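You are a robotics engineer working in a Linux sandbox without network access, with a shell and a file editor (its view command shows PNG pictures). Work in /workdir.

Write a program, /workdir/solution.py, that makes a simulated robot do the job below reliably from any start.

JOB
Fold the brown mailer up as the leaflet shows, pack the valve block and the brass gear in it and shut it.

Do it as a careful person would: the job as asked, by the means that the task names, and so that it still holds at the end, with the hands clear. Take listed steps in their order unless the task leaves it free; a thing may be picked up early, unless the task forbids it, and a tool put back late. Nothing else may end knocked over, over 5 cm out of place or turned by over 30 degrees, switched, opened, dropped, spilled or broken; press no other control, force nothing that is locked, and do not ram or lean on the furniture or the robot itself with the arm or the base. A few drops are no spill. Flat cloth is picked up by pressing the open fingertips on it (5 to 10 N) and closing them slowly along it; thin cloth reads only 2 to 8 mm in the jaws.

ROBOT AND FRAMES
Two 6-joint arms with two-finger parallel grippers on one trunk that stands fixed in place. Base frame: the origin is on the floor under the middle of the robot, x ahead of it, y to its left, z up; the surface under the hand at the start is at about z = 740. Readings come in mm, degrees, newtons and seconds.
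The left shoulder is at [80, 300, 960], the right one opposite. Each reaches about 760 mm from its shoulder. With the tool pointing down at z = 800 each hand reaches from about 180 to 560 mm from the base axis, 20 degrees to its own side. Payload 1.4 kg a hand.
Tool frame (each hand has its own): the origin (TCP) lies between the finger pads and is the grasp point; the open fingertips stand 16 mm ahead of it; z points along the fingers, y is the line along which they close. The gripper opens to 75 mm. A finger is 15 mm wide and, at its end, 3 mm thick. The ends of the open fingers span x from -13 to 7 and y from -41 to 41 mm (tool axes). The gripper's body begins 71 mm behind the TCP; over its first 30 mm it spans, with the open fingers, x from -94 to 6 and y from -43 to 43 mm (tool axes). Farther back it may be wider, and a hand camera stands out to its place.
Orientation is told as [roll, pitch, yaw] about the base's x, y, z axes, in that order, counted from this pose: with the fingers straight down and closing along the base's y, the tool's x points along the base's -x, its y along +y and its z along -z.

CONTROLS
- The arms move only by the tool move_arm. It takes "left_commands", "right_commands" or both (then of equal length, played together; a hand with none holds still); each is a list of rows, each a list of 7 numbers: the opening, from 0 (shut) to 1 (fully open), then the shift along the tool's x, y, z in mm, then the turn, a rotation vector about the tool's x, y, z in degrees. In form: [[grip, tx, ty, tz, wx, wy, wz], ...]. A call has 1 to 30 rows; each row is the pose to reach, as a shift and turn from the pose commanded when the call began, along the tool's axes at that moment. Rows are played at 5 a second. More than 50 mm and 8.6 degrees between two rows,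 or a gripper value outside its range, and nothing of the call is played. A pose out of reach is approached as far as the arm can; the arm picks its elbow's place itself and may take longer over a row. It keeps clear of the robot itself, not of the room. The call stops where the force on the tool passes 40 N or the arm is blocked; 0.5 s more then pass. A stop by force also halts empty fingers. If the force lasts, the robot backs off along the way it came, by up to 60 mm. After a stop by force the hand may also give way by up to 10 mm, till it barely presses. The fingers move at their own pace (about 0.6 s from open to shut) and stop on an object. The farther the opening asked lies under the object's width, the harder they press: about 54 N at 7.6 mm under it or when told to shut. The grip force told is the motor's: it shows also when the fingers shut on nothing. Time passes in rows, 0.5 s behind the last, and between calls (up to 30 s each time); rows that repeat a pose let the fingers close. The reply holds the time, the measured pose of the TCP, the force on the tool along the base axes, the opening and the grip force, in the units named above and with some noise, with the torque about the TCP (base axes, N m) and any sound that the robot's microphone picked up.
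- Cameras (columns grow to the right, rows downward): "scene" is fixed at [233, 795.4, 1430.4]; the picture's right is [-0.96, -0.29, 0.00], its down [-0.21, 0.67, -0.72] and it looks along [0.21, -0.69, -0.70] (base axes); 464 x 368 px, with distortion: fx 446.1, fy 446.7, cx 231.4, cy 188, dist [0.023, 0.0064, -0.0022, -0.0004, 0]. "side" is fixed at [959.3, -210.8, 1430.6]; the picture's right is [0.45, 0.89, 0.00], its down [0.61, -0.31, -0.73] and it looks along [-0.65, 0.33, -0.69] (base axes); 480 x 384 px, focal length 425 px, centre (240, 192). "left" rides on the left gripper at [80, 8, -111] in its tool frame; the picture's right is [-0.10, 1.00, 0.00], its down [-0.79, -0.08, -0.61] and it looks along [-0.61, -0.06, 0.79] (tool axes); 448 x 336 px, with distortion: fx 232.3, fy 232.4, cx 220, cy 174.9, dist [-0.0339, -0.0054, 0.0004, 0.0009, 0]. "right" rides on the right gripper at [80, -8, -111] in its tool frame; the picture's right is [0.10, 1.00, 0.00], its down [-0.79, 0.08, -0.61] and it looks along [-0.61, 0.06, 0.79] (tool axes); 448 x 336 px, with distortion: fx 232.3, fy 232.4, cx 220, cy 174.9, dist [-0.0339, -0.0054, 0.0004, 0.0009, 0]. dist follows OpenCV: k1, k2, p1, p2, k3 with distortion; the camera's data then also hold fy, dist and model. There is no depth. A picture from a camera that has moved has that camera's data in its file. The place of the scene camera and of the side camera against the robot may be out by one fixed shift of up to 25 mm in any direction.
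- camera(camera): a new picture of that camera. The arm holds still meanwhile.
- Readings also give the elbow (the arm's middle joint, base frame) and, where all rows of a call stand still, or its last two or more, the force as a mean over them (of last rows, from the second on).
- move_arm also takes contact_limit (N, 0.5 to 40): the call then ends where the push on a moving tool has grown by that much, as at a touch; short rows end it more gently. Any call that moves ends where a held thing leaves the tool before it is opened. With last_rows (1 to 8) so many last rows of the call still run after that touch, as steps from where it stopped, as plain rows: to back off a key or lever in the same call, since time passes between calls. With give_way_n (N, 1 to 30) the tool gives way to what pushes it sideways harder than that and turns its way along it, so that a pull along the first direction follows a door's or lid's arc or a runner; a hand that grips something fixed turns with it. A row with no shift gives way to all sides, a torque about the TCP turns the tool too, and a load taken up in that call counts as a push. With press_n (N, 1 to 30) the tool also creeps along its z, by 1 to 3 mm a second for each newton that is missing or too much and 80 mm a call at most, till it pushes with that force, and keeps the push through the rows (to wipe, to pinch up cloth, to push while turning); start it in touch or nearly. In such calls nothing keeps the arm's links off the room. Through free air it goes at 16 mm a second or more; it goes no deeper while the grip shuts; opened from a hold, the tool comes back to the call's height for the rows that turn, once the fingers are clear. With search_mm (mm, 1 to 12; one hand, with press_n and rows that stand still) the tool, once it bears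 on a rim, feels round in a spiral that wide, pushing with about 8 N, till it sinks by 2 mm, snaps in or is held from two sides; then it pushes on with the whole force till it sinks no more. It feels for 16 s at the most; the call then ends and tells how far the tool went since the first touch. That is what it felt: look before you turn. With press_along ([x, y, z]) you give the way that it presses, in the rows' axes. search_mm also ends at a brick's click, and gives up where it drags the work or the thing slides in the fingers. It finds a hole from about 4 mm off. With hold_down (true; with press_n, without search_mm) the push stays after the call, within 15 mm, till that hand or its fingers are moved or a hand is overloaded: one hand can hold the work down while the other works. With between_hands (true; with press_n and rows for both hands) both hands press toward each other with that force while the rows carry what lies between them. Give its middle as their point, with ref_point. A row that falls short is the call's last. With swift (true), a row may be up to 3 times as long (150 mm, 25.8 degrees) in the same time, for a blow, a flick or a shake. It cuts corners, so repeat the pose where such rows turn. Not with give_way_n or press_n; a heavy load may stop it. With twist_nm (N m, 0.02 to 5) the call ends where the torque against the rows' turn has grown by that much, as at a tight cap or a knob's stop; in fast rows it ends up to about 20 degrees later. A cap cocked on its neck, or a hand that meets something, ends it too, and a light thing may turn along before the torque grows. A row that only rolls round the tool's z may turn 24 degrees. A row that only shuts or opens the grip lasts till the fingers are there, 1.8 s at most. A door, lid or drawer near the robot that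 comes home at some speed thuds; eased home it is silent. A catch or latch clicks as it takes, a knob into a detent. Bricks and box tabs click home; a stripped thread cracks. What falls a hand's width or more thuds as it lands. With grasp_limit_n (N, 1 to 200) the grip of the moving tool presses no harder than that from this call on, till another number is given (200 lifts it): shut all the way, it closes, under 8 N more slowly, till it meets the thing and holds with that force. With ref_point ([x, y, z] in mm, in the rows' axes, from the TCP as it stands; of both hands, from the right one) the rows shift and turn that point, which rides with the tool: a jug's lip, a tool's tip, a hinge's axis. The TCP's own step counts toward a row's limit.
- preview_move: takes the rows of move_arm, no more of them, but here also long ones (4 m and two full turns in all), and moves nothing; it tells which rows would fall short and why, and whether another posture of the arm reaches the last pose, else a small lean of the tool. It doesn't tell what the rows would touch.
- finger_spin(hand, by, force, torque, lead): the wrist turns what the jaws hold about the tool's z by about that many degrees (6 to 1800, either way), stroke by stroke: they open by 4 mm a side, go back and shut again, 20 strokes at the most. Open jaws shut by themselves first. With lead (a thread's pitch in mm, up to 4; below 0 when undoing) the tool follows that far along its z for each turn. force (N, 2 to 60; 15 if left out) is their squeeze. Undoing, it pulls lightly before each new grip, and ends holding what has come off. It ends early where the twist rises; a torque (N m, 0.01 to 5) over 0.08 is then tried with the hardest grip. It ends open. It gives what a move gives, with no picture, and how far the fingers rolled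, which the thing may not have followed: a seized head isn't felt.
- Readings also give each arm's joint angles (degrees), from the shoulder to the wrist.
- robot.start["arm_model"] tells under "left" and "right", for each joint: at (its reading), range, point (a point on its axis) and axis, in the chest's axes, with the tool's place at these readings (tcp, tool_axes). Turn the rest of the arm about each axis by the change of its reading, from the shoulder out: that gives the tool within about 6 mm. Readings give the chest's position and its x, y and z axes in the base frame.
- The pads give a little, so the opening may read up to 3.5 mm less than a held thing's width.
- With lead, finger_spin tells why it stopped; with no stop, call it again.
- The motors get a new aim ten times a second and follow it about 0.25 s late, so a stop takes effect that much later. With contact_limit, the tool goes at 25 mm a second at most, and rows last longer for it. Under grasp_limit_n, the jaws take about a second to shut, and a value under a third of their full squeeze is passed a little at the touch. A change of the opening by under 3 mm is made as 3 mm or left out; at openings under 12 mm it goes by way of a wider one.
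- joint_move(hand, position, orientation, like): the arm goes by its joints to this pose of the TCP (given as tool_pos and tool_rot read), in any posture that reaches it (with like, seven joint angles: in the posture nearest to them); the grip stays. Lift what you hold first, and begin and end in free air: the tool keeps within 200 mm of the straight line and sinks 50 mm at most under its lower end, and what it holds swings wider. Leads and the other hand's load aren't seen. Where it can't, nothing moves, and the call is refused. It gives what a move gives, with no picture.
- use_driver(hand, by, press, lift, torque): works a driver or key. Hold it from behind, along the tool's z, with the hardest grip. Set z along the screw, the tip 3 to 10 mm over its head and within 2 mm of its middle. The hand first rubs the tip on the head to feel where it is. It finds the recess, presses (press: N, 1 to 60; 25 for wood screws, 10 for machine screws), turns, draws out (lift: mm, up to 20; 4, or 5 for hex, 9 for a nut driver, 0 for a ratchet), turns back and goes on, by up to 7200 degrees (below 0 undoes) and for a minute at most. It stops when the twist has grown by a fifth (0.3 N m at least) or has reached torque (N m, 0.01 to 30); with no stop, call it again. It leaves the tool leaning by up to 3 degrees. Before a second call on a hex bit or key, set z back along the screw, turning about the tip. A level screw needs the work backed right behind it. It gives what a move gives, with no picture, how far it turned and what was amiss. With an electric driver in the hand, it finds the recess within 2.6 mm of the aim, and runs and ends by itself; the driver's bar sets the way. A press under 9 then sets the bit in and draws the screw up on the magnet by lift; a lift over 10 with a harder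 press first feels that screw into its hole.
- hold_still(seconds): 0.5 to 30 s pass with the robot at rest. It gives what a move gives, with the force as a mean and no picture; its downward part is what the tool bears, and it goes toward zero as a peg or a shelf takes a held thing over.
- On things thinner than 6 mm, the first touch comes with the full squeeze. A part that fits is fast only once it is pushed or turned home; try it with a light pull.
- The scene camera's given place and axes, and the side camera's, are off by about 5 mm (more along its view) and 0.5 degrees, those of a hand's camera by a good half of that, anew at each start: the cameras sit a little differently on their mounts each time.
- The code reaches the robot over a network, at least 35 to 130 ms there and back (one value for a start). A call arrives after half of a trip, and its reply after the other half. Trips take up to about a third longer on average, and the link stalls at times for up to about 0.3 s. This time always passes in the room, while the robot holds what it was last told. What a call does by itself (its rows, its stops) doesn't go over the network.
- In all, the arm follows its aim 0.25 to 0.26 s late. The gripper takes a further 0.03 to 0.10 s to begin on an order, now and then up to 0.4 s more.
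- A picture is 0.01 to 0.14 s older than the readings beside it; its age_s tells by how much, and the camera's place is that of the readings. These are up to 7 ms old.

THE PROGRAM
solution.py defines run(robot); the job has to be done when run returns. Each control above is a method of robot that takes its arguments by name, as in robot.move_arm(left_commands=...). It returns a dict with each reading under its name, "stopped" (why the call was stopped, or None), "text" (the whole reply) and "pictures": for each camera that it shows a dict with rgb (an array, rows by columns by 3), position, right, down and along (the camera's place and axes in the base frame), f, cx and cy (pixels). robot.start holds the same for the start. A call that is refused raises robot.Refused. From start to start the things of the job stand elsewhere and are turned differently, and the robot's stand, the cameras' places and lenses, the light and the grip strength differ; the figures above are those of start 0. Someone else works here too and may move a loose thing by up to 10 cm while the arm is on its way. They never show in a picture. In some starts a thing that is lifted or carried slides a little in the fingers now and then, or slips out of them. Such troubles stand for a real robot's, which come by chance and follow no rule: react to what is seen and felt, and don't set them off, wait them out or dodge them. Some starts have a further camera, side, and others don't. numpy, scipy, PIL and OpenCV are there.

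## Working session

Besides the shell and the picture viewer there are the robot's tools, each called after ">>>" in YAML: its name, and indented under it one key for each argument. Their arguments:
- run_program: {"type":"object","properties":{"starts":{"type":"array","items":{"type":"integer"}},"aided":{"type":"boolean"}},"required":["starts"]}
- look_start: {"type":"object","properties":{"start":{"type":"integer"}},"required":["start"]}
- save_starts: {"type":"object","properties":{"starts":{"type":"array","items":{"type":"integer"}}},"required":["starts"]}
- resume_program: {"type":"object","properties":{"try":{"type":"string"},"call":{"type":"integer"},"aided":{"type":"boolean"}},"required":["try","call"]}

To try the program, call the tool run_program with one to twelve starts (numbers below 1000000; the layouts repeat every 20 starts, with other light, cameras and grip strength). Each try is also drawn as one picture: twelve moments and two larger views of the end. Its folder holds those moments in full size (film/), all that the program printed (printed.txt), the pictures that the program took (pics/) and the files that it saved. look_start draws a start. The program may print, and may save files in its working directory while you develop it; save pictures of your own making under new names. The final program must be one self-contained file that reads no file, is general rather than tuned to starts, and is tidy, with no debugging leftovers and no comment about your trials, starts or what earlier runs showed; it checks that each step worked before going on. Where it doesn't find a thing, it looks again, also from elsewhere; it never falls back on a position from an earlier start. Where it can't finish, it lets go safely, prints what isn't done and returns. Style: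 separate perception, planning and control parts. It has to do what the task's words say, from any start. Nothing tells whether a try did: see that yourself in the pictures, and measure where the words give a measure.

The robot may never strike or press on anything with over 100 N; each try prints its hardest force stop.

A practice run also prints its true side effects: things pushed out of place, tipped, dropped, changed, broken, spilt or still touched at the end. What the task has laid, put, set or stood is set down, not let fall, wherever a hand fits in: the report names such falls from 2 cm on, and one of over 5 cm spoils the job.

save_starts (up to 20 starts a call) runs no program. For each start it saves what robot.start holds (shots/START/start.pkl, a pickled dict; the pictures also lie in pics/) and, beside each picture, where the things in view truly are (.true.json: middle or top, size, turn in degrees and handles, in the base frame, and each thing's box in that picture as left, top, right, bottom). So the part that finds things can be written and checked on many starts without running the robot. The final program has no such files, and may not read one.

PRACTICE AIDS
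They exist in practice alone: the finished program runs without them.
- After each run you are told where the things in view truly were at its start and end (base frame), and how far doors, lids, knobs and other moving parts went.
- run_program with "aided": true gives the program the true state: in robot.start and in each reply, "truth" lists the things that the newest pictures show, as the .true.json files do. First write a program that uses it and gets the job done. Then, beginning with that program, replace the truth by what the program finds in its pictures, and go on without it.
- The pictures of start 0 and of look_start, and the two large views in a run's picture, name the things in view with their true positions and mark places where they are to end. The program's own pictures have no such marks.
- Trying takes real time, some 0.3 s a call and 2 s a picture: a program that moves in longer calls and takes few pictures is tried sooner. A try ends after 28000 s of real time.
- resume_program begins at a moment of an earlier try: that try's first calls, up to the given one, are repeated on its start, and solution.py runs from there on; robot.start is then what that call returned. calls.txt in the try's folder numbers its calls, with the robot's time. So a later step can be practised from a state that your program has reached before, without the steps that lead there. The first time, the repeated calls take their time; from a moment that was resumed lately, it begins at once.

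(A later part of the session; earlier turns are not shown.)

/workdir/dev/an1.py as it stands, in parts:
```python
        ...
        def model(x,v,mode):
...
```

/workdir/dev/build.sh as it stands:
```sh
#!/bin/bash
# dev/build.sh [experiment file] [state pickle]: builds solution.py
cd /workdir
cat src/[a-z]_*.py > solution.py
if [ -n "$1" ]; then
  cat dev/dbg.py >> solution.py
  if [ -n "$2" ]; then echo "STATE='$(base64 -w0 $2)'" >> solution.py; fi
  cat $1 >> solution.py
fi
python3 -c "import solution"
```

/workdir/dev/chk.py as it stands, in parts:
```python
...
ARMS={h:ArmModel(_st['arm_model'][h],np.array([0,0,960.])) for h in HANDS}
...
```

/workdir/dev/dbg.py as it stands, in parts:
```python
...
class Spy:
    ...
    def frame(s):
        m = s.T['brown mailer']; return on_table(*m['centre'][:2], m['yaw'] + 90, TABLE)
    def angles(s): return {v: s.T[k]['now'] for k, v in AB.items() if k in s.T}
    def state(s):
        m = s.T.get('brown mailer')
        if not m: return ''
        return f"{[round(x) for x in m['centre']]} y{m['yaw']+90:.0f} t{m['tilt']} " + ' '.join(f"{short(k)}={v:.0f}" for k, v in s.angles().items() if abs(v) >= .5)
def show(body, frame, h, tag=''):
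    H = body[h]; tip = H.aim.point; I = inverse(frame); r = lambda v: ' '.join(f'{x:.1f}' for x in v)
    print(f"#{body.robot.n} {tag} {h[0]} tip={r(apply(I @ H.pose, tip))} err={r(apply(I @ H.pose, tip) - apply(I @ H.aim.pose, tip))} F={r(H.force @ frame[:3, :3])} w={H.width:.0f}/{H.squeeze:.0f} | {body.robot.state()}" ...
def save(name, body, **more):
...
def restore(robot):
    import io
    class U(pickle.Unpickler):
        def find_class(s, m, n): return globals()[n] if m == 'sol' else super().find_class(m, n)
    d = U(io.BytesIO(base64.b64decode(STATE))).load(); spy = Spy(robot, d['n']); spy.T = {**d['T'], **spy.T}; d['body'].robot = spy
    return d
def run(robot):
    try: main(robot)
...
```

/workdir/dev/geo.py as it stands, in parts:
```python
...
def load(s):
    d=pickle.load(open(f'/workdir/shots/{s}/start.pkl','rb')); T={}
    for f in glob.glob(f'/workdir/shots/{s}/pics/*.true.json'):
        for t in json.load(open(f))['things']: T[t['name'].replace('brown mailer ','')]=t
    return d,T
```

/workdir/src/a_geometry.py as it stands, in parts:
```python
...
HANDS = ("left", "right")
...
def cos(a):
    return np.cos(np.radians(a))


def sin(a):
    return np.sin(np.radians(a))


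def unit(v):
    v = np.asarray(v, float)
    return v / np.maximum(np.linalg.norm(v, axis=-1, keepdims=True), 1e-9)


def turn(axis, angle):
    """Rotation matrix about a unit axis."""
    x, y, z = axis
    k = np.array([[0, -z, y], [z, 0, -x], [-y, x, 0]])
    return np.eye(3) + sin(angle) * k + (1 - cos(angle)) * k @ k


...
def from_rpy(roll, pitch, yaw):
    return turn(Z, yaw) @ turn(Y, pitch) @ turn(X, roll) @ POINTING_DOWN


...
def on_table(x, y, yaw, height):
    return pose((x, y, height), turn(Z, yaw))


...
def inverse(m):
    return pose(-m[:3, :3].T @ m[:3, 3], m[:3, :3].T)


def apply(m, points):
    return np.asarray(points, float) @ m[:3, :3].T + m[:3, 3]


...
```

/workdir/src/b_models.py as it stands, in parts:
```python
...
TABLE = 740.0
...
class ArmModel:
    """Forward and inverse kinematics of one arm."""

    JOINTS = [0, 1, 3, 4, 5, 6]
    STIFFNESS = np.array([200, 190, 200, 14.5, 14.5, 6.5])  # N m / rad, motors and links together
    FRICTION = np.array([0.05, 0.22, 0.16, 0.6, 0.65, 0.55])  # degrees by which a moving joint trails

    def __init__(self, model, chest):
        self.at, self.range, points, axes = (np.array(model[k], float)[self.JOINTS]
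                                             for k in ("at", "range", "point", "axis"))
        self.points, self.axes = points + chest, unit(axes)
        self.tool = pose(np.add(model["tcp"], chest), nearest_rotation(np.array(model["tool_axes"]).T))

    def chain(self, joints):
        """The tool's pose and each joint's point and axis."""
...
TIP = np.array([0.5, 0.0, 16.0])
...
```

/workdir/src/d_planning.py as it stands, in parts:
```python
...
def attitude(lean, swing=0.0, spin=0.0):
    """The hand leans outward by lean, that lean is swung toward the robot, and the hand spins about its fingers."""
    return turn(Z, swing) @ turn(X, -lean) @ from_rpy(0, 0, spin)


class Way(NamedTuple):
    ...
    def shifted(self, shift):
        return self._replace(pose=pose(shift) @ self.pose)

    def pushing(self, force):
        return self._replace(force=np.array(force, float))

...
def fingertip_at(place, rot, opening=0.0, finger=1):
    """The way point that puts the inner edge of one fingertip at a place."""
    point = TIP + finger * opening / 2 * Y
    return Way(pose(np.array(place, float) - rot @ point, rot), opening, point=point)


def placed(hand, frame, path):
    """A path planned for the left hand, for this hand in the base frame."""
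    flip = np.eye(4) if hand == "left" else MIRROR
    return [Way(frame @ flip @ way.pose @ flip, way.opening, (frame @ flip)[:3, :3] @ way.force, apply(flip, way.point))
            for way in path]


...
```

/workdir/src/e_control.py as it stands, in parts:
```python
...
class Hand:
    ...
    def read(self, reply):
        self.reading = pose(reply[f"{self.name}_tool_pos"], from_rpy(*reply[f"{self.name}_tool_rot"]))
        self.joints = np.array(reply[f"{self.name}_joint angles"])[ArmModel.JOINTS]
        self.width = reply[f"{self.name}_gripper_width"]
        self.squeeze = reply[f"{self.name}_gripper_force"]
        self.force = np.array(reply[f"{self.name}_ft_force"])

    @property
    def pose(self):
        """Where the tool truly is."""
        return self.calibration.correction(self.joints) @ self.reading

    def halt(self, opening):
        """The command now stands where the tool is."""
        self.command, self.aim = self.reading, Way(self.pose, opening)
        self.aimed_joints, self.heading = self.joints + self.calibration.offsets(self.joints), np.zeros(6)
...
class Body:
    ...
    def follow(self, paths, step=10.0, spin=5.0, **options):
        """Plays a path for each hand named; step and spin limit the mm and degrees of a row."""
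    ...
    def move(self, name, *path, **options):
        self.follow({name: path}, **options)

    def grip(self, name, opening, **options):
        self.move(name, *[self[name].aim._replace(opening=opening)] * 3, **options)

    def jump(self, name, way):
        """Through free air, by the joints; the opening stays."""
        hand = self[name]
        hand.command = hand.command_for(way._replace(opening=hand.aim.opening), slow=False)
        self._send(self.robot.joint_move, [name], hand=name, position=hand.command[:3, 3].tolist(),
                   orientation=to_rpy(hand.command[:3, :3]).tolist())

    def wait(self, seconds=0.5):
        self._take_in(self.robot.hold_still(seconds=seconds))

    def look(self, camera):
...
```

View /workdir/runs/019_start17/film.png

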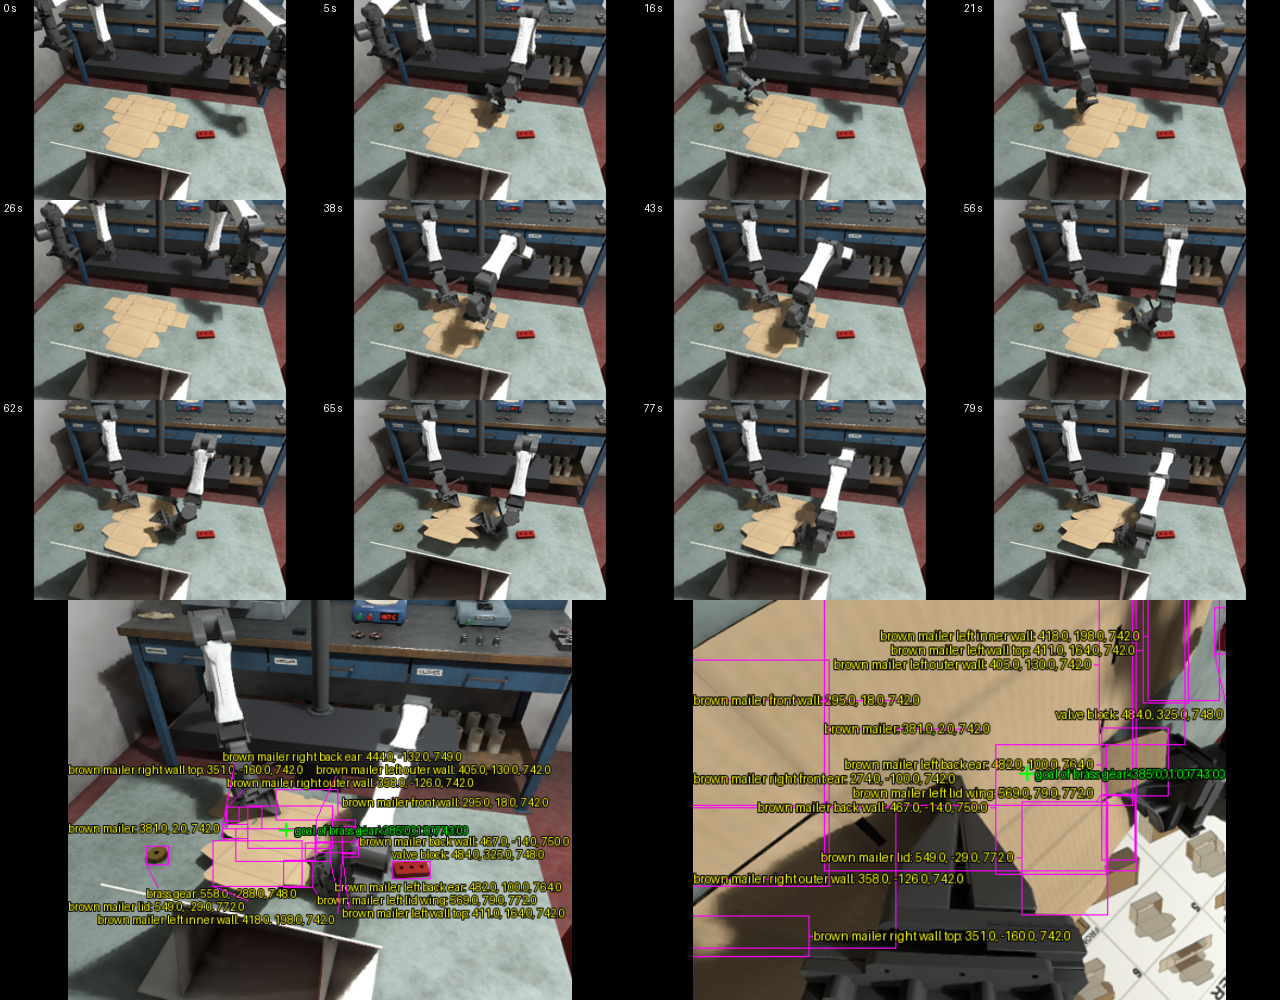

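```bash
cd /workdir && ls runs/019_start17/pics runs/018_start17/pics; python3 -c "
import json
d=json.load(open('shots/17/pics/000_scene.true.json'))
for t in (d if isinstance(d,list) else d.get('things',d)):
    print(json.dumps(t)[:330])
" | head -30
```

```text
runs/018_start17/pics:
000_left.json
000_left.png
000_right.json
000_right.png
000_scene.json
000_scene.png
000_side.json
000_side.png
002_scene.json
002_scene.png
004_left.json
004_left.png
006_left.json
006_left.png
008_left.json
008_left.png
011_left.json
011_left.png
013_left.json
013_left.png
015_left.json
015_left.png
019_right.json
019_right.png
021_right.json
021_right.png
023_right.json
023_right.png
026_right.json
026_right.png
028_right.json
028_right.png
030_right.json
030_right.png
033_scene.json
033_scene.png
095_scene.json
095_scene.png

runs/019_start17/pics:
108_scene.json
108_scene.png
{"name": "brown mailer", "centre": [379.0, 4.0, 741.0], "size": [196.0, 113.0, 3.0], "yaw": -98.0, "tilt": 0, "foot_top_z": [740.0, 743.0], "box": [166, 186, 243, 227]}
{"name": "valve block", "centre": [484.0, 325.0, 748.0], "size": [80.0, 36.0, 17.0], "yaw": -75.0, "tilt": 0, "foot_top_z": [740.0, 757.0], "box": [298, 240, 333, 256]}
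{"name": "brown mailer inside", "top": [383.0, 3.0, 743.0], "size": [152.0, 86.0], "yaw": -98.0}
{"name": "brass gear", "centre": [558.0, -288.0, 748.0], "size": [48.0, 47.0, 16.0], "yaw": 89.0, "tilt": 0, "foot_top_z": [740.0, 756.0], "box": [72, 226, 92, 243]}
{"name": "brown mailer right inner wall", "centre": [351.0, -194.0, 741.0], "handles": [[348.0, -217.0, 741.0]], "moves": "turns", "axis": [-0.99, 0.14, 0.0], "pivot": [355.0, -163.0, 741.0], "now": 0.0, "shut_open": [90.0, 0.0], "box": [128, 178, 162, 205]}
{"name": "brown mailer left inner wall", "centre": [406.0, 201.0, 741.0], "handles": [[410.0, 224.0, 741.0]], "moves": "turns", "axis": [0.99, -0.14, 0.0], "pivot": [402.0, 170.0, 741.0], "now": 0.0, "shut_open": [90.0, 0.0], "box": [255, 207, 285, 237]}
{"name": "brown mailer right wall top", "centre": [356.0, -160.0, 741.0], "moves": "turns", "axis": [-0.99, 0.14, 0.0], "pivot": [356.0, -156.0, 741.0], "now": 0.0, "shut_open": [90.0, 0.0], "box": [146, 182, 164, 205]}
{"name": "brown mailer left wall top", "centre": [402.0, 167.0, 741.0], "moves": "turns", "axis": [0.99, -0.14, 0.0], "pivot": [401.0, 163.0, 741.0], "now": 0.0, "shut_open": [90.0, 0.0], "box": [252, 206, 265, 232]}
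{"name": "brown mailer right outer wall", "centre": [360.0, -125.0, 741.0], "moves": "turns", "axis": [-0.99, 0.14, 0.0], "pivot": [365.0, -94.0, 741.0], "now": -0.0, "shut_open": [90.0, 0.0], "box": [147, 181, 182, 211]}
{"name": "brown mailer right front ear", "centre": [276.0, -103.0, 741.0], "handles": [[277.0, -123.0, 741.0]], "moves": "turns", "axis": [-0.99, 0.14, 0.0], "pivot": [277.0, -78.0, 741.0], "now": -0.0, "shut_open": [90.0, 0.0], "box": [170, 173, 192, 186]}
{"name": "brown mailer left front ear", "centre": [310.0, 135.0, 741.0], "handles": [[316.0, 153.0, 741.0]], "moves": "turns", "axis": [0.99, -0.14, 0.0], "pivot": [304.0, 110.0, 741.0], "now": -0.0, "shut_open": [90.0, 0.0], "box": [243, 188, 263, 203]}
```

```bash
cd /workdir && tail -22 runs/019_start17/calls.txt | cut -c1-160; python3 - <<'E'
exec(open('dev/chk.py').read())
a=ARMS['left']; print(a.at,a.range,a.points,a.axes,a.tool,sep='\n')
E
```

```text
83 49.8 s move_arm
84 50.6 s move_arm
85 51.9 s move_arm
86 52.0 s camera
87 53.1 s hold_still
88 56.1 s move_arm
89 57.3 s move_arm
90 59.7 s move_arm
91 60.7 s move_arm
92 61.9 s move_arm
93 63.0 s move_arm
94 64.2 s move_arm
95 65.2 s move_arm
96 65.3 s camera
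97 66.8 s move_arm
98 67.6 s move_arm
99 70.0 s move_arm
100 71.6 s move_arm
101 73.5 s move_arm
102 76.9 s move_arm
103 77.9 s move_arm
104 78.7 s move_arm
[-37.   25.   80.4  74.2  90.4 -36.5]
[[-148.  173.]
 [ -88.  118.]
 [   2.  175.]
 [ -88.   88.]
 [   2.  178.]
 [-118.  118.]]
[[  60.   300.   919.1]
 [  76.   312.   960. ]
 [ 165.3  379.2 1199.2]
 [ 366.7  530.8 1191.7]
 [ 398.6  554.8 1118. ]
 [ 367.1  531.4 1082.4]]
[[ 0.   0.  -1. ]
 [-0.6  0.8  0. ]
 [-0.6  0.8  0. ]
 [-0.6  0.8  0. ]
 [ 0.8  0.6  0. ]
 [-0.  -0.   1. ]]
[[ -1.   -0.    0.  323.1]
 [ -0.    1.    0.  532.2]
 [ -0.    0.   -1.  951.4]
 [  0.    0.    0.    1. ]]
```

```bash
cd /workdir && python3 - <<'E'
import re
p='src/e_control.py'; s=open(p).read()
s=s.replace('''        self.force = np.array(reply[f"{self.name}_ft_force"])
''','''        self.force = np.array(reply[f"{self.name}_ft_force"])
        self.torque = np.array(reply[f"{self.name}_ft_torque"])

    def push(self, point):
        """The force with which a point of the tool pushes; the joints with least friction count most."""
        tool, points, axes = self.model.chain(self.joints)
        borne = np.cross(axes, (tool[:3, 3] - points) / 1000) @ self.force + axes @ self.torque
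        levers = np.cross(axes, (apply(tool, point) - points) / 1000)
        return -np.linalg.lstsq(levers / ArmModel.DRAG[:, None], borne / ArmModel.DRAG, rcond=None)[0]
''')
open(p,'w').write(s)
p='src/b_models.py'; s=open(p).read()
s=s.replace('''    FRICTION = np.array(''','''    DRAG = np.array([0.6, 1.6, 1.3, 0.22, 0.22, 0.08])  # N m of friction
    FRICTION = np.array(''')
open(p,'w').write(s)
p='dev/dbg.py'; s=open(p).read()
s=s.replace('''F={r(H.force @ frame[:3, :3])}''','''P={r(H.push(tip) @ frame[:3, :3])}''')
open(p,'w').write(s)
E
cat > dev/x4.py <<'E'
def main(robot):
    d = restore(robot); body, F = d['body'], d['F']
    for H in body.hands.values(): H.read(robot.start)
    P = lambda h, *w: placed(h, F, w)
    def go(w, tag, **kw): body.move('left', *P('left', w), **kw); show(body, F, 'left', tag)
    def ear(a, r=45, off=5): return (88, 95 + r * cos(a) + off * sin(a), max(5, 1.5 + r * sin(a) - off * cos(a)))
    go(fingertip_at((88, 165, 10), attitude(54, 10)), 'pre')
    for a, lean in ((17, 54), (30, 54), (45, 54), (60, 50), (75, 40), (90, 30), (105, 20), (120, 10), (135, 5), (150, 0)):
        f = 0.06 * a
        go(fingertip_at(ear(a), attitude(lean, 10)).pushing((0, -f * sin(a), f * cos(a))), f'a{a}', step=5)
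        H = body['left']; tip = apply(inverse(F) @ H.pose, TIP); f = H.push(TIP) @ F[:3, :3]
        print('   M', round((((tip[1] - 95) * f[2] - (tip[2] - 1.5) * f[1]) / 1000), 3))
    for a, lean in ((135, 5), (120, 10), (105, 20), (90, 30), (75, 40)):
        go(fingertip_at(ear(a), attitude(lean, 10)), f'a{a}', step=5)
        H = body['left']; tip = apply(inverse(F) @ H.pose, TIP); f = H.push(TIP) @ F[:3, :3]
        print('   M', round((((tip[1] - 95) * f[2] - (tip[2] - 1.5) * f[1]) / 1000), 3))
E
dev/build.sh dev/x4.py runs/019_start17/s3.pkl
```

```text
(no output)
```

>>> resume_program:
  try: "019_start17"
  call: 100
  aided: true

```text
start 17: the program ran to its end; ended at 92 s after 16 calls; force stops 0; side effects: mailer is still touched; picture: runs/020_start17/film.png
truly, at the start (base frame, mm): brown mailer middle [379.0, 4.0, 741.0], turned -98.0 degrees; valve block middle [484.0, 325.0, 748.0], turned -75.0 degrees; brown mailer inside top [383.0, 3.0, 743.0], turned -98.0 degrees; brass gear middle [558.0, -288.0, 748.0], turned 89.0 degrees; brown mailer right inner wall middle [351.0, -194.0, 741.0], turned to 0.0 degrees (shut 90.0, open 0.0); brown mailer left inner wall middle [406.0, 201.0, 741.0], turned to 0.0 degrees (shut 90.0, open 0.0); brown mailer right wall top middle [356.0, -160.0, 741.0], turned to 0.0 degrees (shut 90.0, open 0.0); brown mailer left wall top middle [402.0, 167.0, 741.0], turned to 0.0 degrees (shut 90.0, open 0.0); brown mailer right outer wall middle [360.0, -125.0, 741.0], turned to -0.0 degrees (shut 90.0, open 0.0); brown mailer right front ear middle [276.0, -103.0, 741.0], turned to -0.0 degrees (shut 90.0, open 0.0); brown mailer left front ear middle [310.0, 135.0, 741.0],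 turned to -0.0 degrees (shut 90.0, open 0.0)
truly, at the end (base frame, mm): brown mailer middle [380.0, 3.0, 741.0], turned -99.0 degrees; valve block middle [484.0, 325.0, 748.0], turned -75.0 degrees; brown mailer inside top [384.0, 2.0, 743.0], turned -99.0 degrees; brass gear middle [558.0, -288.0, 748.0], turned 89.0 degrees; brown mailer left back ear middle [482.0, 99.0, 763.0], turned to 50.8 degrees (shut 90.0, open 0.0); brown mailer front wall middle [293.0, 17.0, 742.0], turned to 1.3 degrees (shut 90.0, open 0.0); brown mailer right outer wall middle [359.0, -125.0, 742.0], turned to 0.6 degrees (shut 90.0, open 0.0); brown mailer right front ear middle [275.0, -102.0, 742.0], turned to 0.4 degrees (shut 90.0, open 0.0); brown mailer left lid wing middle [570.0, 84.0, 748.0], turned to 0.0 degrees (shut 90.0, open 0.0); brown mailer left outer wall middle [400.0, 131.0, 742.0], turned to 0.0 degrees (shut 90.0, open 0.0); brown mailer left wall top middle [406.0, 166.0, 742.0], turned to -0.0 degrees (shut 90.0, open 0.0); brown mailer right wall top middle [354.0, -160.0, 742.0], turned to -0.0 degrees (shut 90.0, open 0.0); brown mailer back wall middle [467.0, -11.0, 743.0], turned to 3.5 degrees (shut 90.0, open 0.0); brown mailer left inner wall middle [411.0, 200.0, 742.0], turned to -0.0 degrees (shut 90.0, open 0.0); brown mailer right back ear middle [446.0, -129.0, 743.0], turned to 0.0 degrees (shut 90.0, open 0.0); brown mailer right inner wall middle [348.0, -194.0, 742.0], turned to -0.0 degrees (shut 90.0, open 0.0)
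truly, parts that move: brown mailer right inner wall turns from 90 (shut) to 0 (open) degrees: 0 at the start, 0 to 0 on the way, -0 at the end; brown mailer left inner wall turns from 90 (shut) to 0 (open) degrees: 0 at the start, 0 to 0 on the way, -0 at the end; brown mailer right wall top turns from 90 (shut) to 0 (open) degrees: 0 at the start, 0 to 0 on the way, -0 at the end; brown mailer left wall top turns from 90 (shut) to 0 (open) degrees: 0 at the start, 0 to 0 on the way, -0 at the end; brown mailer right outer wall turns from 90 (shut) to 0 (open) degrees: -0 at the start, -0 to 0.9 on the way, 0.6 at the end; brown mailer right front ear turns from 90 (shut) to 0 (open) degrees: -0 at the start, -0 to 0.4 on the way, 0.4 at the end; brown mailer left front ear turns from 90 (shut) to 0 (open) degrees: -0 at the start, -0 to -0 on the way, -0 at the end; brown mailer left back ear turns from 90 (shut) to 0 (open) degrees: 16.5 at the start, 16.5 to 103.1 on the way, 50.8 at the end
#101 pre l tip=90.1 164.2 9.9 err=2.1 -0.8 -0.1 P=4.6 0.5 -2.1 w=0/35 | [380, 3, 741] y-9 t0 F=1 B=4 lbe=17 ro=1
#102 a17 l tip=87.6 139.3 11.1 err=-0.4 -0.2 1.2 P=-5.2 -2.0 2.8 w=0/35 | [380, 3, 741] y-9 t0 F=1 B=4 lbe=19 ro=1
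   M 0.141
#103 a30 l tip=87.9 136.1 20.0 err=-0.1 -0.4 0.3 P=-2.5 -0.1 4.2 w=0/36 | [380, 3, 741] y-9 t0 F=1 B=4 lbe=29 ro=1
   M 0.172
#104 a45 l tip=87.5 128.7 30.9 err=-0.5 -1.6 1.1 P=-4.0 -2.2 4.2 w=0/35 | [380, 3, 741] y-9 t0 F=1 B=4 lbe=43 ro=1
   M 0.205
#105 a60 l tip=86.4 115.6 43.6 err=-1.6 -6.2 5.6 P=-5.0 -2.3 2.0 w=0/35 | [380, 3, 741] y-9 t0 F=1 B=4 lbe=66 ro=1
   M 0.139
#106 a75 l tip=88.0 99.4 53.1 err=-0.0 -12.1 9.4 P=0.1 -0.4 1.8 w=0/36 | [380, 3, 741] y-9 t0 F=1 B=4 lbe=87 ro=1
   M 0.029
#107 a90 l tip=88.2 82.7 54.5 err=0.2 -17.3 8.0 P=-0.7 -0.1 0.6 w=0/35 | [380, 3, 741] y-9 t0 F=1 B=4 L=-1 lbe=103 ro=1
   M -0.002
#108 a105 l tip=87.5 68.5 51.4 err=-0.5 -19.7 5.1 P=5.0 -1.0 -0.7 w=0/36 | [380, 3, 741] y-9 t0 F=1 B=4 L=-1 lbe=51 ro=1
   M 0.066
#109 a120 l tip=89.4 56.0 43.3 err=1.4 -20.8 0.3 P=5.6 -1.7 0.2 w=0/35 | [380, 3, 741] y-9 t0 F=1 B=4 L=-1 lbe=51 ro=1
   M 0.065
#110 a135 l tip=90.7 46.9 32.1 err=2.7 -19.8 -4.7 P=6.7 -2.4 -0.7 w=0/35 | [380, 3, 741] y-9 t0 F=1 B=4 L=-1 lbe=51 ro=1
   M 0.108
#111 a150 l tip=89.7 42.7 19.4 err=1.7 -15.8 -8.9 P=7.2 -2.6 -0.2 w=0/34 | [380, 3, 741] y-9 t0 F=1 B=4 L=-1 lbe=51 ro=1
   M 0.057
#112 a135 l tip=87.5 66.7 35.4 err=-0.5 -0.1 -1.4 P=-7.6 2.1 1.8 w=0/36 | [380, 3, 741] y-9 t0 F=1 B=4 L=-1 lbe=51 ro=1
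   M -0.121
#113 a120 l tip=86.2 77.3 41.2 err=-1.8 0.5 -1.8 P=-5.9 1.6 0.8 w=0/35 | [380, 3, 741] y-9 t0 F=1 B=4 L=-1 lbe=51 ro=1
   M -0.077
#114 a105 l tip=85.7 90.5 44.9 err=-2.3 2.3 -1.4 P=-6.1 -0.0 1.1 w=0/35 | [380, 3, 741] y-9 t0 F=1 B=4 L=-1 lbe=51 ro=1
   M -0.003
#115 a90 l tip=87.2 101.8 44.7 err=-0.8 1.8 -1.8 P=-4.4 0.3 1.1 w=0/35 | [380, 3, 741] y-9 t0 F=1 B=4 L=-1 lbe=51 ro=1
   M -0.007
#116 a75 l tip=88.6 113.4 43.3 err=0.6 2.0 -0.4 P=0.6 0.8 -2.1 w=0/35 | [380, 3, 741] y-9 t0 F=1 B=4 L=-1 lbe=51 ro=1
   M -0.072
```

```bash
cd /workdir
python3 - <<'E'
p='dev/dbg.py'; s=open(p).read()
s=s.replace('''    def angles(s):''','''    def fine(s):
        A, B = [(0, 0)], [s.T['brown mailer']['centre'][:2]]
        for k, p in (('front wall', (-56.5, 0)), ('back wall', (56.5, 0)), ('left outer wall', (0, 98.2)), ('right outer wall', (0, -98.2))):
            if k in s.T and np.linalg.norm(apply(s.frame(), (*p, 0))[:2] - s.T[k]['pivot'][:2]) < 4: A.append(p); B.append(s.T[k]['pivot'][:2])
        if len(A) < 3: return s.frame()
        a, b = np.array(A) @ (1, 1j), np.array(B) @ (1, 1j); r = ((b - b.mean()) * (a - a.mean()).conj()).sum(); r /= abs(r); c = b.mean() - r * a.mean()
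        return on_table(c.real, c.imag, np.degrees(np.angle(r)), TABLE)
    def angles(s):''')
s=s.replace('''d['body'].robot = spy
''','''d['body'].robot = spy
    for H in d['body'].hands.values(): H.read(robot.start)
''')
s=s.replace('''if abs(v) >= .5)''','''if abs(v) >= 1.5)''')
open(p,'w').write(s)
E
cat > dev/x5.py <<'E'
def main(robot):
    d = restore(robot); body, F = d['body'], d['F']; spy = body.robot; spy.n = 30
    G = F @ inverse(spy.fine())
    P = lambda h, *w: placed(h, F, w)
    def go(w, tag, **kw): body.move('left', *P('left', w), **kw); show(body, F, 'left', tag)
    hold = fingertip_at((35, 15, 4), attitude(40, 0, 0))
    body.jump('right', P('right', hold.shifted(50 * Z))[0]); body.grip('right', 0)
    body.move('right', *P('right', hold.shifted(6 * Z), hold, hold.pushing(-18 * Z))); show(body, F, 'right', 'hold')
    R = turn(X, -20) @ turn(Y, -10) @ from_rpy(0, 0, -90); r = 62.7; T = 5
    def tip(s, z, fs=0, fz=0): return fingertip_at((-56.5 - s, 35, z), R, 75, -1).pushing((-fs, 0, fz))
    body.jump('left', P('left', tip(r + 8, 50))[0])
    go(tip(r + 8, 8), 'above'); go(tip(r + 8, 1.5, 0, -3), 'down'); go(tip(r, 1.5, -10, -2), 'edge')
    for a in (5, 10, 20, 30, 45):
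        go(tip(r * cos(a), 1.5 + r * sin(a) - a / 10, -10 * cos(a) - T * sin(a) + a / 10, -10 * sin(a) + T * cos(a)), f'a{a}', step=5)
    for a in (60, 75): go(tip(r * cos(a) + 1.5, r * sin(a) - 10, -T / sin(a), 0), f'a{a}', step=5)
    for a in (90, 105, 120): go(tip(48 * cos(a) + 1.5 * sin(a), 1.5 + 48 * sin(a) - 1.5 * cos(a), -6.5 * sin(a), 6.5 * cos(a)), f'a{a}', step=5)
    show(body, F, 'right')
    body.move('right', *P('right', hold, hold.shifted((0, 80, 70))))
    for a in (135, 150, 165, 172): go(tip(48 * cos(a) + 1.5 * sin(a), 1.5 + 48 * sin(a) - 1.5 * cos(a), -6.5 * sin(a), 6.5 * cos(a)), f'a{a}', step=5)
    for a in (150, 120, 90, 70): go(tip(48 * cos(a) + 1.5 * sin(a), 1.5 + 48 * sin(a) - 1.5 * cos(a)), f'a{a}', step=8)
    go(tip(30, 100), 'up')
    body.look('scene'); body.wait(); F = G @ spy.fine()
    grab = fingertip_at((0, 130, 4), attitude(15, 0, 0))
    body.follow({h: P(h, grab.shifted(90 * Z), grab.shifted(6 * Z), grab, grab.pushing(-4 * Z)) for h in HANDS}, step=20)
    for h in HANDS: show(body, F, h, 'grab')
    for goal in (on_table(340, 0, -8, TABLE), on_table(340, 0, 10, TABLE), on_table(340, 40, 10, TABLE)):
        paths = {}
        for h in HANDS:
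            a, b = placed(h, F, [grab])[0], placed(h, goal, [grab])[0]
            f = 4 * unit(apply(b.pose, TIP) - apply(a.pose, TIP)) - 4 * Z
            paths[h] = [a.pushing(f), b.pushing(f)]
        body.follow(paths, step=6); F = goal
        for h in HANDS: show(body, F, h, 'drag')
E
dev/build.sh dev/x5.py runs/018_start17/s1.pkl
```

```text
(no output)
```

>>> resume_program:
  try: "018_start17"
  call: 30
  aided: true

```text
start 17: the program ran to its end; ended at 78 s after 33 calls; force stops 0; side effects: mailer left side is still touched; picture: runs/021_start17/film.png
truly, at the start (base frame, mm): brown mailer middle [379.0, 4.0, 741.0], turned -98.0 degrees; valve block middle [484.0, 325.0, 748.0], turned -75.0 degrees; brown mailer inside top [383.0, 3.0, 743.0], turned -98.0 degrees; brass gear middle [558.0, -288.0, 748.0], turned 89.0 degrees; brown mailer right inner wall middle [351.0, -194.0, 741.0], turned to 0.0 degrees (shut 90.0, open 0.0); brown mailer left inner wall middle [406.0, 201.0, 741.0], turned to 0.0 degrees (shut 90.0, open 0.0); brown mailer right wall top middle [356.0, -160.0, 741.0], turned to 0.0 degrees (shut 90.0, open 0.0); brown mailer left wall top middle [402.0, 167.0, 741.0], turned to 0.0 degrees (shut 90.0, open 0.0); brown mailer right outer wall middle [360.0, -125.0, 741.0], turned to -0.0 degrees (shut 90.0, open 0.0); brown mailer right front ear middle [276.0, -103.0, 741.0], turned to -0.0 degrees (shut 90.0, open 0.0); brown mailer left front ear middle [310.0, 135.0, 741.0], turned to -0.0 degrees (shut 90.0, open 0.0)
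truly, at the end (base frame, mm): brown mailer middle [324.0, 35.0, 741.0], turned -92.0 degrees; valve block middle [484.0, 325.0, 748.0], turned -75.0 degrees; brown mailer inside top [328.0, 35.0, 743.0], turned -92.0 degrees; brass gear middle [558.0, -288.0, 748.0], turned 89.0 degrees; brown mailer left outer wall middle [329.0, 165.0, 741.0], turned to -0.0 degrees (shut 90.0, open 0.0); brown mailer left wall top middle [330.0, 200.0, 742.0], turned to 0.1 degrees (shut 90.0, open 0.0); brown mailer right back ear middle [407.0, -88.0, 742.0], turned to 0.1 degrees (shut 90.0, open 0.0); brown mailer right outer wall middle [320.0, -95.0, 741.0], turned to 0.0 degrees (shut 90.0, open 0.0); brown mailer left inner wall middle [331.0, 234.0, 742.0], turned to -0.0 degrees (shut 90.0, open 0.0); brown mailer right wall top middle [319.0, -130.0, 742.0], turned to 0.1 degrees (shut 90.0, open 0.0); brown mailer left front ear middle [242.0, 158.0, 742.0], turned to 0.0 degrees (shut 90.0, open 0.0); brown mailer right inner wall middle [318.0, -164.0, 742.0], turned to 0.0 degrees (shut 90.0, open 0.0); brown mailer left back ear middle [415.0, 152.0, 742.0], turned to 0.0 degrees (shut 90.0, open 0.0); brown mailer back wall middle [412.0, 32.0, 741.0], turned to 0.0 degrees (shut 90.0, open 0.0); brown mailer right lid wing middle [495.0, -81.0, 742.0], turned to 0.0 degrees (shut 90.0, open 0.0); brown mailer right front ear middle [234.0, -82.0, 742.0], turned to 0.0 degrees (shut 90.0, open 0.0)
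truly, parts that move: brown mailer right inner wall turns from 90 (shut) to 0 (open) degrees: 0 at the start, 0 to 0 on the way, 0 at the end; brown mailer left inner wall turns from 90 (shut) to 0 (open) degrees: 0 at the start, 0 to 0 on the way, -0 at the end; brown mailer right wall top turns from 90 (shut) to 0 (open) degrees: 0 at the start, 0 to 0.1 on the way, 0.1 at the end; brown mailer left wall top turns from 90 (shut) to 0 (open) degrees: 0 at the start, 0 to 0.1 on the way, 0.1 at the end; brown mailer right outer wall turns from 90 (shut) to 0 (open) degrees: -0 at the start, -0 to -0 on the way, 0 at the end; brown mailer right front ear turns from 90 (shut) to 0 (open) degrees: -0 at the start, -0 to -0 on the way, 0 at the end; brown mailer left front ear turns from 90 (shut) to 0 (open) degrees: -0 at the start, -0 to -0 on the way, 0 at the end; brown mailer left outer wall turns from 90 (shut) to 0 (open) degrees: -0 at the start, -0 to 0.1 on the way, -0 at the end
=75/0 | [381, 3, 741] y-9 t0 F=10
#40 a20 l tip=-74.9 24.4 33.2 err=40.5 -10.6 12.3 P=-0.1 -0.4 1.1 w=75/0 | [382, 3, 741] y-9 t0 
#41 a30 l tip=-72.4 26.6 39.0 err=38.4 -8.4 9.1 P=0.2 1.1 1.8 w=75/0 | [382, 3, 741] y-9 t0 
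#42 a45 l tip=-74.0 32.5 44.9 err=26.9 -2.5 3.6 P=0.7 0.7 2.2 w=75/0 | [382, 3, 741] y-9 t0 
#43 a60 l tip=-60.8 29.5 51.1 err=28.5 -5.5 6.8 P=4.1 -2.2 -1.3 w=75/0 | [382, 3, 741] y-9 t0 
#44 a75 l tip=-49.1 31.0 55.8 err=25.1 -4.0 5.2 P=2.2 -1.3 -0.4 w=75/0 | [382, 3, 741] y-9 t0 
#45 a90 l tip=-25.7 28.2 58.1 err=32.3 -6.8 8.6 P=3.7 -1.6 -1.6 w=75/0 | [382, 3, 741] y-9 t0 
#46 a105 l tip=-14.9 32.4 53.9 err=30.6 -2.6 5.7 P=3.0 -1.6 -1.0 w=75/0 | [382, 3, 741] y-9 t0 
#47 a120 l tip=-8.5 32.5 47.2 err=25.3 -2.5 3.3 P=2.9 -1.5 -0.4 w=75/0 | [382, 3, 741] y-9 t0 
#47  r tip=31.8 -18.7 -3.4 err=-3.2 -3.7 -7.4 P=-2.3 3.8 -22.4 w=0/36 | [382, 3, 741] y-9 t0 
#49 a135 l tip=-2.7 35.8 37.1 err=20.9 0.8 0.6 P=4.1 -0.9 -1.2 w=75/0 | [382, 4, 741] y-9 t0 
#50 a150 l tip=-3.4 36.5 24.0 err=12.3 1.5 -2.8 P=2.8 -1.0 -1.2 w=75/0 | [382, 4, 741] y-9 t0 
#51 a165 l tip=-4.1 36.9 10.9 err=6.4 1.9 -4.5 P=3.9 -1.4 -1.1 w=75/0 | [382, 4, 741] y-9 t0 
#52 a172 l tip=-7.1 37.6 5.0 err=2.1 2.6 -4.7 P=1.2 -0.9 -3.6 w=75/0 | [382, 4, 741] y-9 t0 
#53 a150 l tip=-16.2 35.6 26.2 err=-0.5 0.6 -0.6 P=-2.2 1.5 2.9 w=75/0 | [382, 4, 742] y-9 t0 
#54 a120 l tip=-33.3 35.2 42.8 err=0.5 0.2 -1.0 P=-2.4 1.6 3.0 w=75/0 | [382, 4, 742] y-9 t0 
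#55 a90 l tip=-59.8 36.3 47.9 err=-1.8 1.3 -1.6 P=-3.5 1.2 1.9 w=75/0 | [382, 4, 742] y-9 t0 
#56 a70 l tip=-75.1 36.1 46.0 err=-0.7 1.1 -0.1 P=-3.0 1.9 2.7 w=75/0 | [382, 4, 742] y-9 t0 
#57 up l tip=-85.1 35.5 99.6 err=1.4 0.5 -0.4 P=0.6 0.7 2.5 w=75/0 | [382, 4, 742] y-9 t0 
#60 grab l tip=-1.7 130.6 1.8 err=-1.7 0.6 -2.2 P=1.9 -0.6 -6.1 w=0/39 | [382, 4, 741] y-9 t0 
#60 grab r tip=-1.2 -132.3 1.0 err=-1.2 -2.3 -3.0 P=-2.4 1.2 -6.9 w=0/35 | [382, 4, 741] y-9 t0 
#61 drag l tip=-12.1 128.7 3.5 err=-12.1 -1.3 -0.5 P=-4.8 -1.7 -3.8 w=0/39 | [342, 1, 741] y-8 t0 
#61 drag r tip=-7.5 -133.2 1.4 err=-7.5 -3.2 -2.6 P=-3.9 0.7 -5.6 w=0/35 | [342, 1, 741] y-8 t0 
#62 drag l tip=-11.1 134.9 2.6 err=-11.1 4.9 -1.4 P=-2.6 0.2 -4.1 w=0/39 | [327, 2, 741] y1 t0 
#62 drag r tip=16.1 -129.6 1.6 err=16.1 0.4 -2.4 P=3.2 -1.0 -3.5 w=0/35 | [327, 2, 741] y1 t0 
#63 drag l tip=-2.5 135.2 2.3 err=-2.5 5.2 -1.7 P=-1.0 2.9 -3.4 w=0/39 | [324, 35, 742] y-2 t0 
#63 drag r tip=3.4 -120.3 2.9 err=3.4 9.7 -1.1 P=3.6 0.9 -0.8 w=0/36 | [324, 35, 742] y-2 t0
```

```bash
cd /workdir && head -9 runs/021_start17/printed.txt
```

```text
#33 hold r tip=29.2 -18.6 -3.4 err=-5.8 -3.6 -7.4 P=-1.2 3.3 -22.8 w=0/35 | [379, 4, 741] y-8 t0 
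#35 above l tip=-129.6 36.1 7.1 err=-2.4 1.1 -0.9 P=-0.7 -0.1 -0.8 w=75/0 | [379, 4, 741] y-8 t0 
#36 down l tip=-130.3 37.3 2.0 err=-3.1 2.3 0.5 P=3.3 -4.2 -18.7 w=75/0 | [379, 4, 741] y-8 t0 
#37 edge l tip=-115.1 37.4 3.4 err=4.1 2.4 1.9 P=11.8 -3.4 -7.7 w=75/0 | [380, 3, 741] y-8 t0 
#38 a5 l tip=-113.1 37.5 10.2 err=5.8 2.5 3.7 P=9.7 -1.2 3.9 w=75/0 | [381, 3, 741] y-9 t0 F=5
#39 a10 l tip=-112.4 37.4 15.2 err=5.8 2.4 3.9 P=9.3 -1.6 4.2 w=75/0 | [381, 3, 741] y-9 t0 F=10
#40 a20 l tip=-74.9 24.4 33.2 err=40.5 -10.6 12.3 P=-0.1 -0.4 1.1 w=75/0 | [382, 3, 741] y-9 t0 
#41 a30 l tip=-72.4 26.6 39.0 err=38.4 -8.4 9.1 P=0.2 1.1 1.8 w=75/0 | [382, 3, 741] y-9 t0 
#42 a45 l tip=-74.0 32.5 44.9 err=26.9 -2.5 3.6 P=0.7 0.7 2.2 w=75/0 | [382, 3, 741] y-9 t0 
```

```bash
cd /workdir && cat > dev/x6.py <<'E'
def main(robot):
    d = restore(robot); body, F = d['body'], d['F']; spy = body.robot; spy.n = 30
    G = F @ inverse(spy.fine())
    P = lambda h, *w: placed(h, F, w)
    hold = fingertip_at((15, 35, 4), attitude(45, 0, 0))
    body.jump('right', P('right', hold.shifted(50 * Z))[0]); body.grip('right', 0)
    body.move('right', *P('right', hold.shifted(6 * Z), hold, hold.pushing(-20 * Z), hold.pushing((-4, 0, -20))))
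    r = 62.7; first = True
    for tilt, lean, N, op in ((20, 10, 10, 75), (0, 10, 10, 75), (0, 0, 10, 75), (0, 22, 10, 75), (0, 10, 15, 75), (0, 10, 6, 75), (0, 18, 10, 0), (-10, 10, 10, 75)):
        R = turn(X, -tilt) @ turn(Y, -lean) @ from_rpy(0, 0, -90); th = 3 * (op == 0)
        def tip(s, z, fs=0, fz=0): return fingertip_at((-56.5 - s - th, 65, z), R, op, -1).pushing((-fs, 0, fz))
        out = []
        def note():
            H = body['left']; p = apply(inverse(F) @ H.pose, H.aim.point); f = H.push(H.aim.point) @ F[:3, :3]; a = spy.angles()['front']
            out.append(f'[{a:.1f} z{p[2]:.1f} d{p[2] - r * sin(a):.1f} {f[0]:.0f},{f[2]:.0f}]')
        if first: body.jump('left', P('left', tip(r + 8, 50))[0]); first = False
        body.move('left', *P('left', tip(r + 8, 25), tip(r + 8, 9), tip(r + 8, 3, 0, -3))); note()
        body.move('left', *P('left', tip(r, 3, -N, -3))); note()
        for a in (5, 10):
            body.move('left', *P('left', tip(r * cos(a), 3 + r * sin(a), -N, 0)), step=3); note()
        body.wait(3); note()
        body.move('left', *P('left', tip(r, 4, -N, 0), tip(r + 8, 6)))
        print((tilt, lean, N, op), *out, spy.state()[:18])
E
dev/build.sh dev/x6.py runs/018_start17/s1.pkl
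```

```text
(no output)
```

>>> resume_program:
  try: "018_start17"
  call: 30
  aided: true

```text
start 17: the program ran to its end; ended at 116 s after 52 calls; force stops 0; side effects: mailer is still touched; picture: runs/022_start17/film.png
truly, at the start (base frame, mm): brown mailer middle [379.0, 4.0, 741.0], turned -98.0 degrees; valve block middle [484.0, 325.0, 748.0], turned -75.0 degrees; brown mailer inside top [383.0, 3.0, 743.0], turned -98.0 degrees; brass gear middle [558.0, -288.0, 748.0], turned 89.0 degrees; brown mailer right inner wall middle [351.0, -194.0, 741.0], turned to 0.0 degrees (shut 90.0, open 0.0); brown mailer left inner wall middle [406.0, 201.0, 741.0], turned to 0.0 degrees (shut 90.0, open 0.0); brown mailer right wall top middle [356.0, -160.0, 741.0], turned to 0.0 degrees (shut 90.0, open 0.0); brown mailer left wall top middle [402.0, 167.0, 741.0], turned to 0.0 degrees (shut 90.0, open 0.0); brown mailer right outer wall middle [360.0, -125.0, 741.0], turned to -0.0 degrees (shut 90.0, open 0.0); brown mailer right front ear middle [276.0, -103.0, 741.0], turned to -0.0 degrees (shut 90.0, open 0.0); brown mailer left front ear middle [310.0, 135.0, 741.0], turned to -0.0 degrees (shut 90.0, open 0.0)
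truly, at the end (base frame, mm): brown mailer middle [385.0, 5.0, 741.0], turned -103.0 degrees; valve block middle [484.0, 325.0, 748.0], turned -75.0 degrees; brown mailer inside top [389.0, 4.0, 743.0], turned -103.0 degrees; brass gear middle [558.0, -288.0, 748.0], turned 89.0 degrees; brown mailer front wall middle [299.0, 24.0, 742.0], turned to 1.3 degrees (shut 90.0, open 0.0); brown mailer left front ear middle [327.0, 141.0, 742.0], turned to 0.0 degrees (shut 90.0, open 0.0); brown mailer right outer wall middle [356.0, -122.0, 742.0], turned to 0.1 degrees (shut 90.0, open 0.0); brown mailer back wall middle [471.0, -14.0, 742.0], turned to 0.0 degrees (shut 90.0, open 0.0); brown mailer right back ear middle [443.0, -131.0, 742.0], turned to 0.1 degrees (shut 90.0, open 0.0); brown mailer right wall top middle [349.0, -156.0, 742.0], turned to -0.0 degrees (shut 90.0, open 0.0); brown mailer right front ear middle [274.0, -93.0, 742.0], turned to 0.0 degrees (shut 90.0, open 0.0); brown mailer left outer wall middle [413.0, 132.0, 742.0], turned to 0.1 degrees (shut 90.0, open 0.0); brown mailer right inner wall middle [341.0, -189.0, 742.0], turned to -0.0 degrees (shut 90.0, open 0.0); brown mailer left wall top middle [421.0, 166.0, 742.0], turned to -0.0 degrees (shut 90.0, open 0.0); brown mailer lid middle [555.0, -33.0, 742.0], turned to -0.0 degrees (shut 90.0, open 0.0); brown mailer right lid wing middle [531.0, -141.0, 742.0], turned to 0.0 degrees (shut 90.0, open 0.0)
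truly, parts that move: brown mailer right inner wall turns from 90 (shut) to 0 (open) degrees: 0 at the start, 0 to 0 on the way, -0 at the end; brown mailer left inner wall turns from 90 (shut) to 0 (open) degrees: 0 at the start, 0 to 0 on the way, -0 at the end; brown mailer right wall top turns from 90 (shut) to 0 (open) degrees: 0 at the start, 0 to 0 on the way, -0 at the end; brown mailer left wall top turns from 90 (shut) to 0 (open) degrees: 0 at the start, 0 to 0 on the way, -0 at the end; brown mailer right outer wall turns from 90 (shut) to 0 (open) degrees: -0 at the start, -0 to 0.1 on the way, 0.1 at the end; brown mailer right front ear turns from 90 (shut) to 0 (open) degrees: -0 at the start, -0 to -0 on the way, 0 at the end; brown mailer left front ear turns from 90 (shut) to 0 (open) degrees: -0 at the start, -0 to -0 on the way, 0 at the end; brown mailer left outer wall turns from 90 (shut) to 0 (open) degrees: -0 at the start, -0 to 0.2 on the way, 0.1 at the end
(20, 10, 10, 75) [0.0 z2.3 d2.3 1,-12] [-0.0 z5.9 d5.9 8,-7] [0.0 z21.2 d21.2 -1,2] [0.0 z27.8 d27.8 0,2] [0.0 z27.7 d27.7 0,2] [383, 4, 741] y-11
(0, 10, 10, 75) [0.0 z1.6 d1.6 1,-3] [-0.0 z6.0 d6.0 2,0] [0.0 z16.1 d16.1 -1,2] [0.0 z21.5 d21.5 -1,4] [0.0 z21.7 d21.7 -0,2] [384, 5, 741] y-12
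(0, 0, 10, 75) [0.0 z3.5 d3.5 0,-13] [0.0 z2.5 d2.5 12,-1] [0.9 z9.9 d9.0 -1,2] [0.9 z14.3 d13.3 1,3] [0.9 z14.4 d13.4 0,2] [384, 5, 741] y-12
(0, 22, 10, 75) [0.0 z1.9 d1.9 3,-12] [0.0 z13.0 d13.0 1,-1] [0.0 z20.9 d20.9 -1,2] [0.0 z26.6 d26.6 0,3] [0.0 z26.3 d26.3 1,3] [384, 5, 741] y-12
(0, 10, 15, 75) [0.0 z1.3 d1.3 2,-5] [0.0 z12.9 d12.9 -0,0] [0.0 z22.2 d22.2 -1,3] [0.0 z27.3 d27.3 0,2] [0.0 z27.3 d27.3 0,2] [384, 5, 741] y-12
(0, 10, 6, 75) [0.0 z1.3 d1.3 -0,-6] [0.0 z2.6 d2.6 6,-1] [1.0 z10.7 d9.6 0,3] [1.0 z16.2 d15.1 1,2] [1.0 z16.4 d15.3 1,3] [384, 5, 741] y-12
(0, 18, 10, 0) [1.0 z2.1 d1.0 1,-9] [1.0 z13.3 d12.2 2,0] [1.0 z23.1 d22.0 -0,3] [1.0 z28.7 d27.6 -0,2] [1.0 z28.6 d27.5 1,4] [384, 5, 741] y-12
(-10, 10, 10, 75) [1.0 z2.8 d1.7 0,-8] [0.9 z3.5 d2.5 9,-1] [6.3 z10.4 d3.5 7,4] [11.2 z15.6 d3.5 4,5] [11.2 z15.6 d3.5 6,4] [385, 5, 741] y-13
```

```bash
cd /workdir
cat > dev/x5.py <<'E'
def main(robot):
    d = restore(robot); body, F = d['body'], d['F']; spy = body.robot; spy.n = 30
    G = F @ inverse(spy.fine())
    P = lambda h, *w: placed(h, F, w)
    def go(tag, *w, **kw): body.move('left', *P('left', *w), **kw); show(body, F, 'left', tag)
    hold = fingertip_at((10, 25, 4), attitude(45, 0, 0))
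    body.jump('right', P('right', hold.shifted(50 * Z))[0]); body.grip('right', 0)
    body.move('right', *P('right', hold.shifted(6 * Z), hold, hold.pushing(-20 * Z), hold.pushing((-4, 0, -20))))
    R = turn(X, -15) @ turn(Y, -10) @ from_rpy(0, 0, -90); r = 62.7; T = 3.5
    def tip(s, z, fs=0, fz=0): return fingertip_at((-56.5 - s, 50, z), R, 75, -1).pushing((-fs, 0, fz))
    body.jump('left', P('left', tip(r + 5, 50))[0])
    go('down', tip(r + 5, 9), tip(r + 5, 2, 0, -10)); go('edge', tip(r, 2, -11, -10), step=3); go('ease', tip(r, 2, -11, 0), tip(r, 3, -11, 0), step=1)
    for a in (8, 14, 20, 30, 45):
        go(f'a{a}', tip(r * cos(a), 2 + r * sin(a), -11 * cos(a) ** 3, 0), step=3)
    for a in (60, 75): go(f'a{a}', tip(r * cos(a) + 1.5, r * sin(a) - 10, -T / sin(a), 0), step=5)
    face = lambda a, f=4.5: tip(48 * cos(a) + 1.5 * sin(a), 1.5 + 48 * sin(a) - 1.5 * cos(a), -f * sin(a), f * cos(a))
    for a in (90, 105, 120): go(f'a{a}', face(a), step=5)
    body.move('right', *P('right', hold, hold.shifted((0, 80, 70))))
    for a in (135, 150, 165, 174): go(f'a{a}', face(a), step=5)
    for a in (150, 120, 90, 70): go(f'a{a}', face(a, 0), step=8)
    go('up', tip(30, 100))
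E
dev/build.sh dev/x5.py runs/018_start17/s1.pkl
```

```text
(no output)
```

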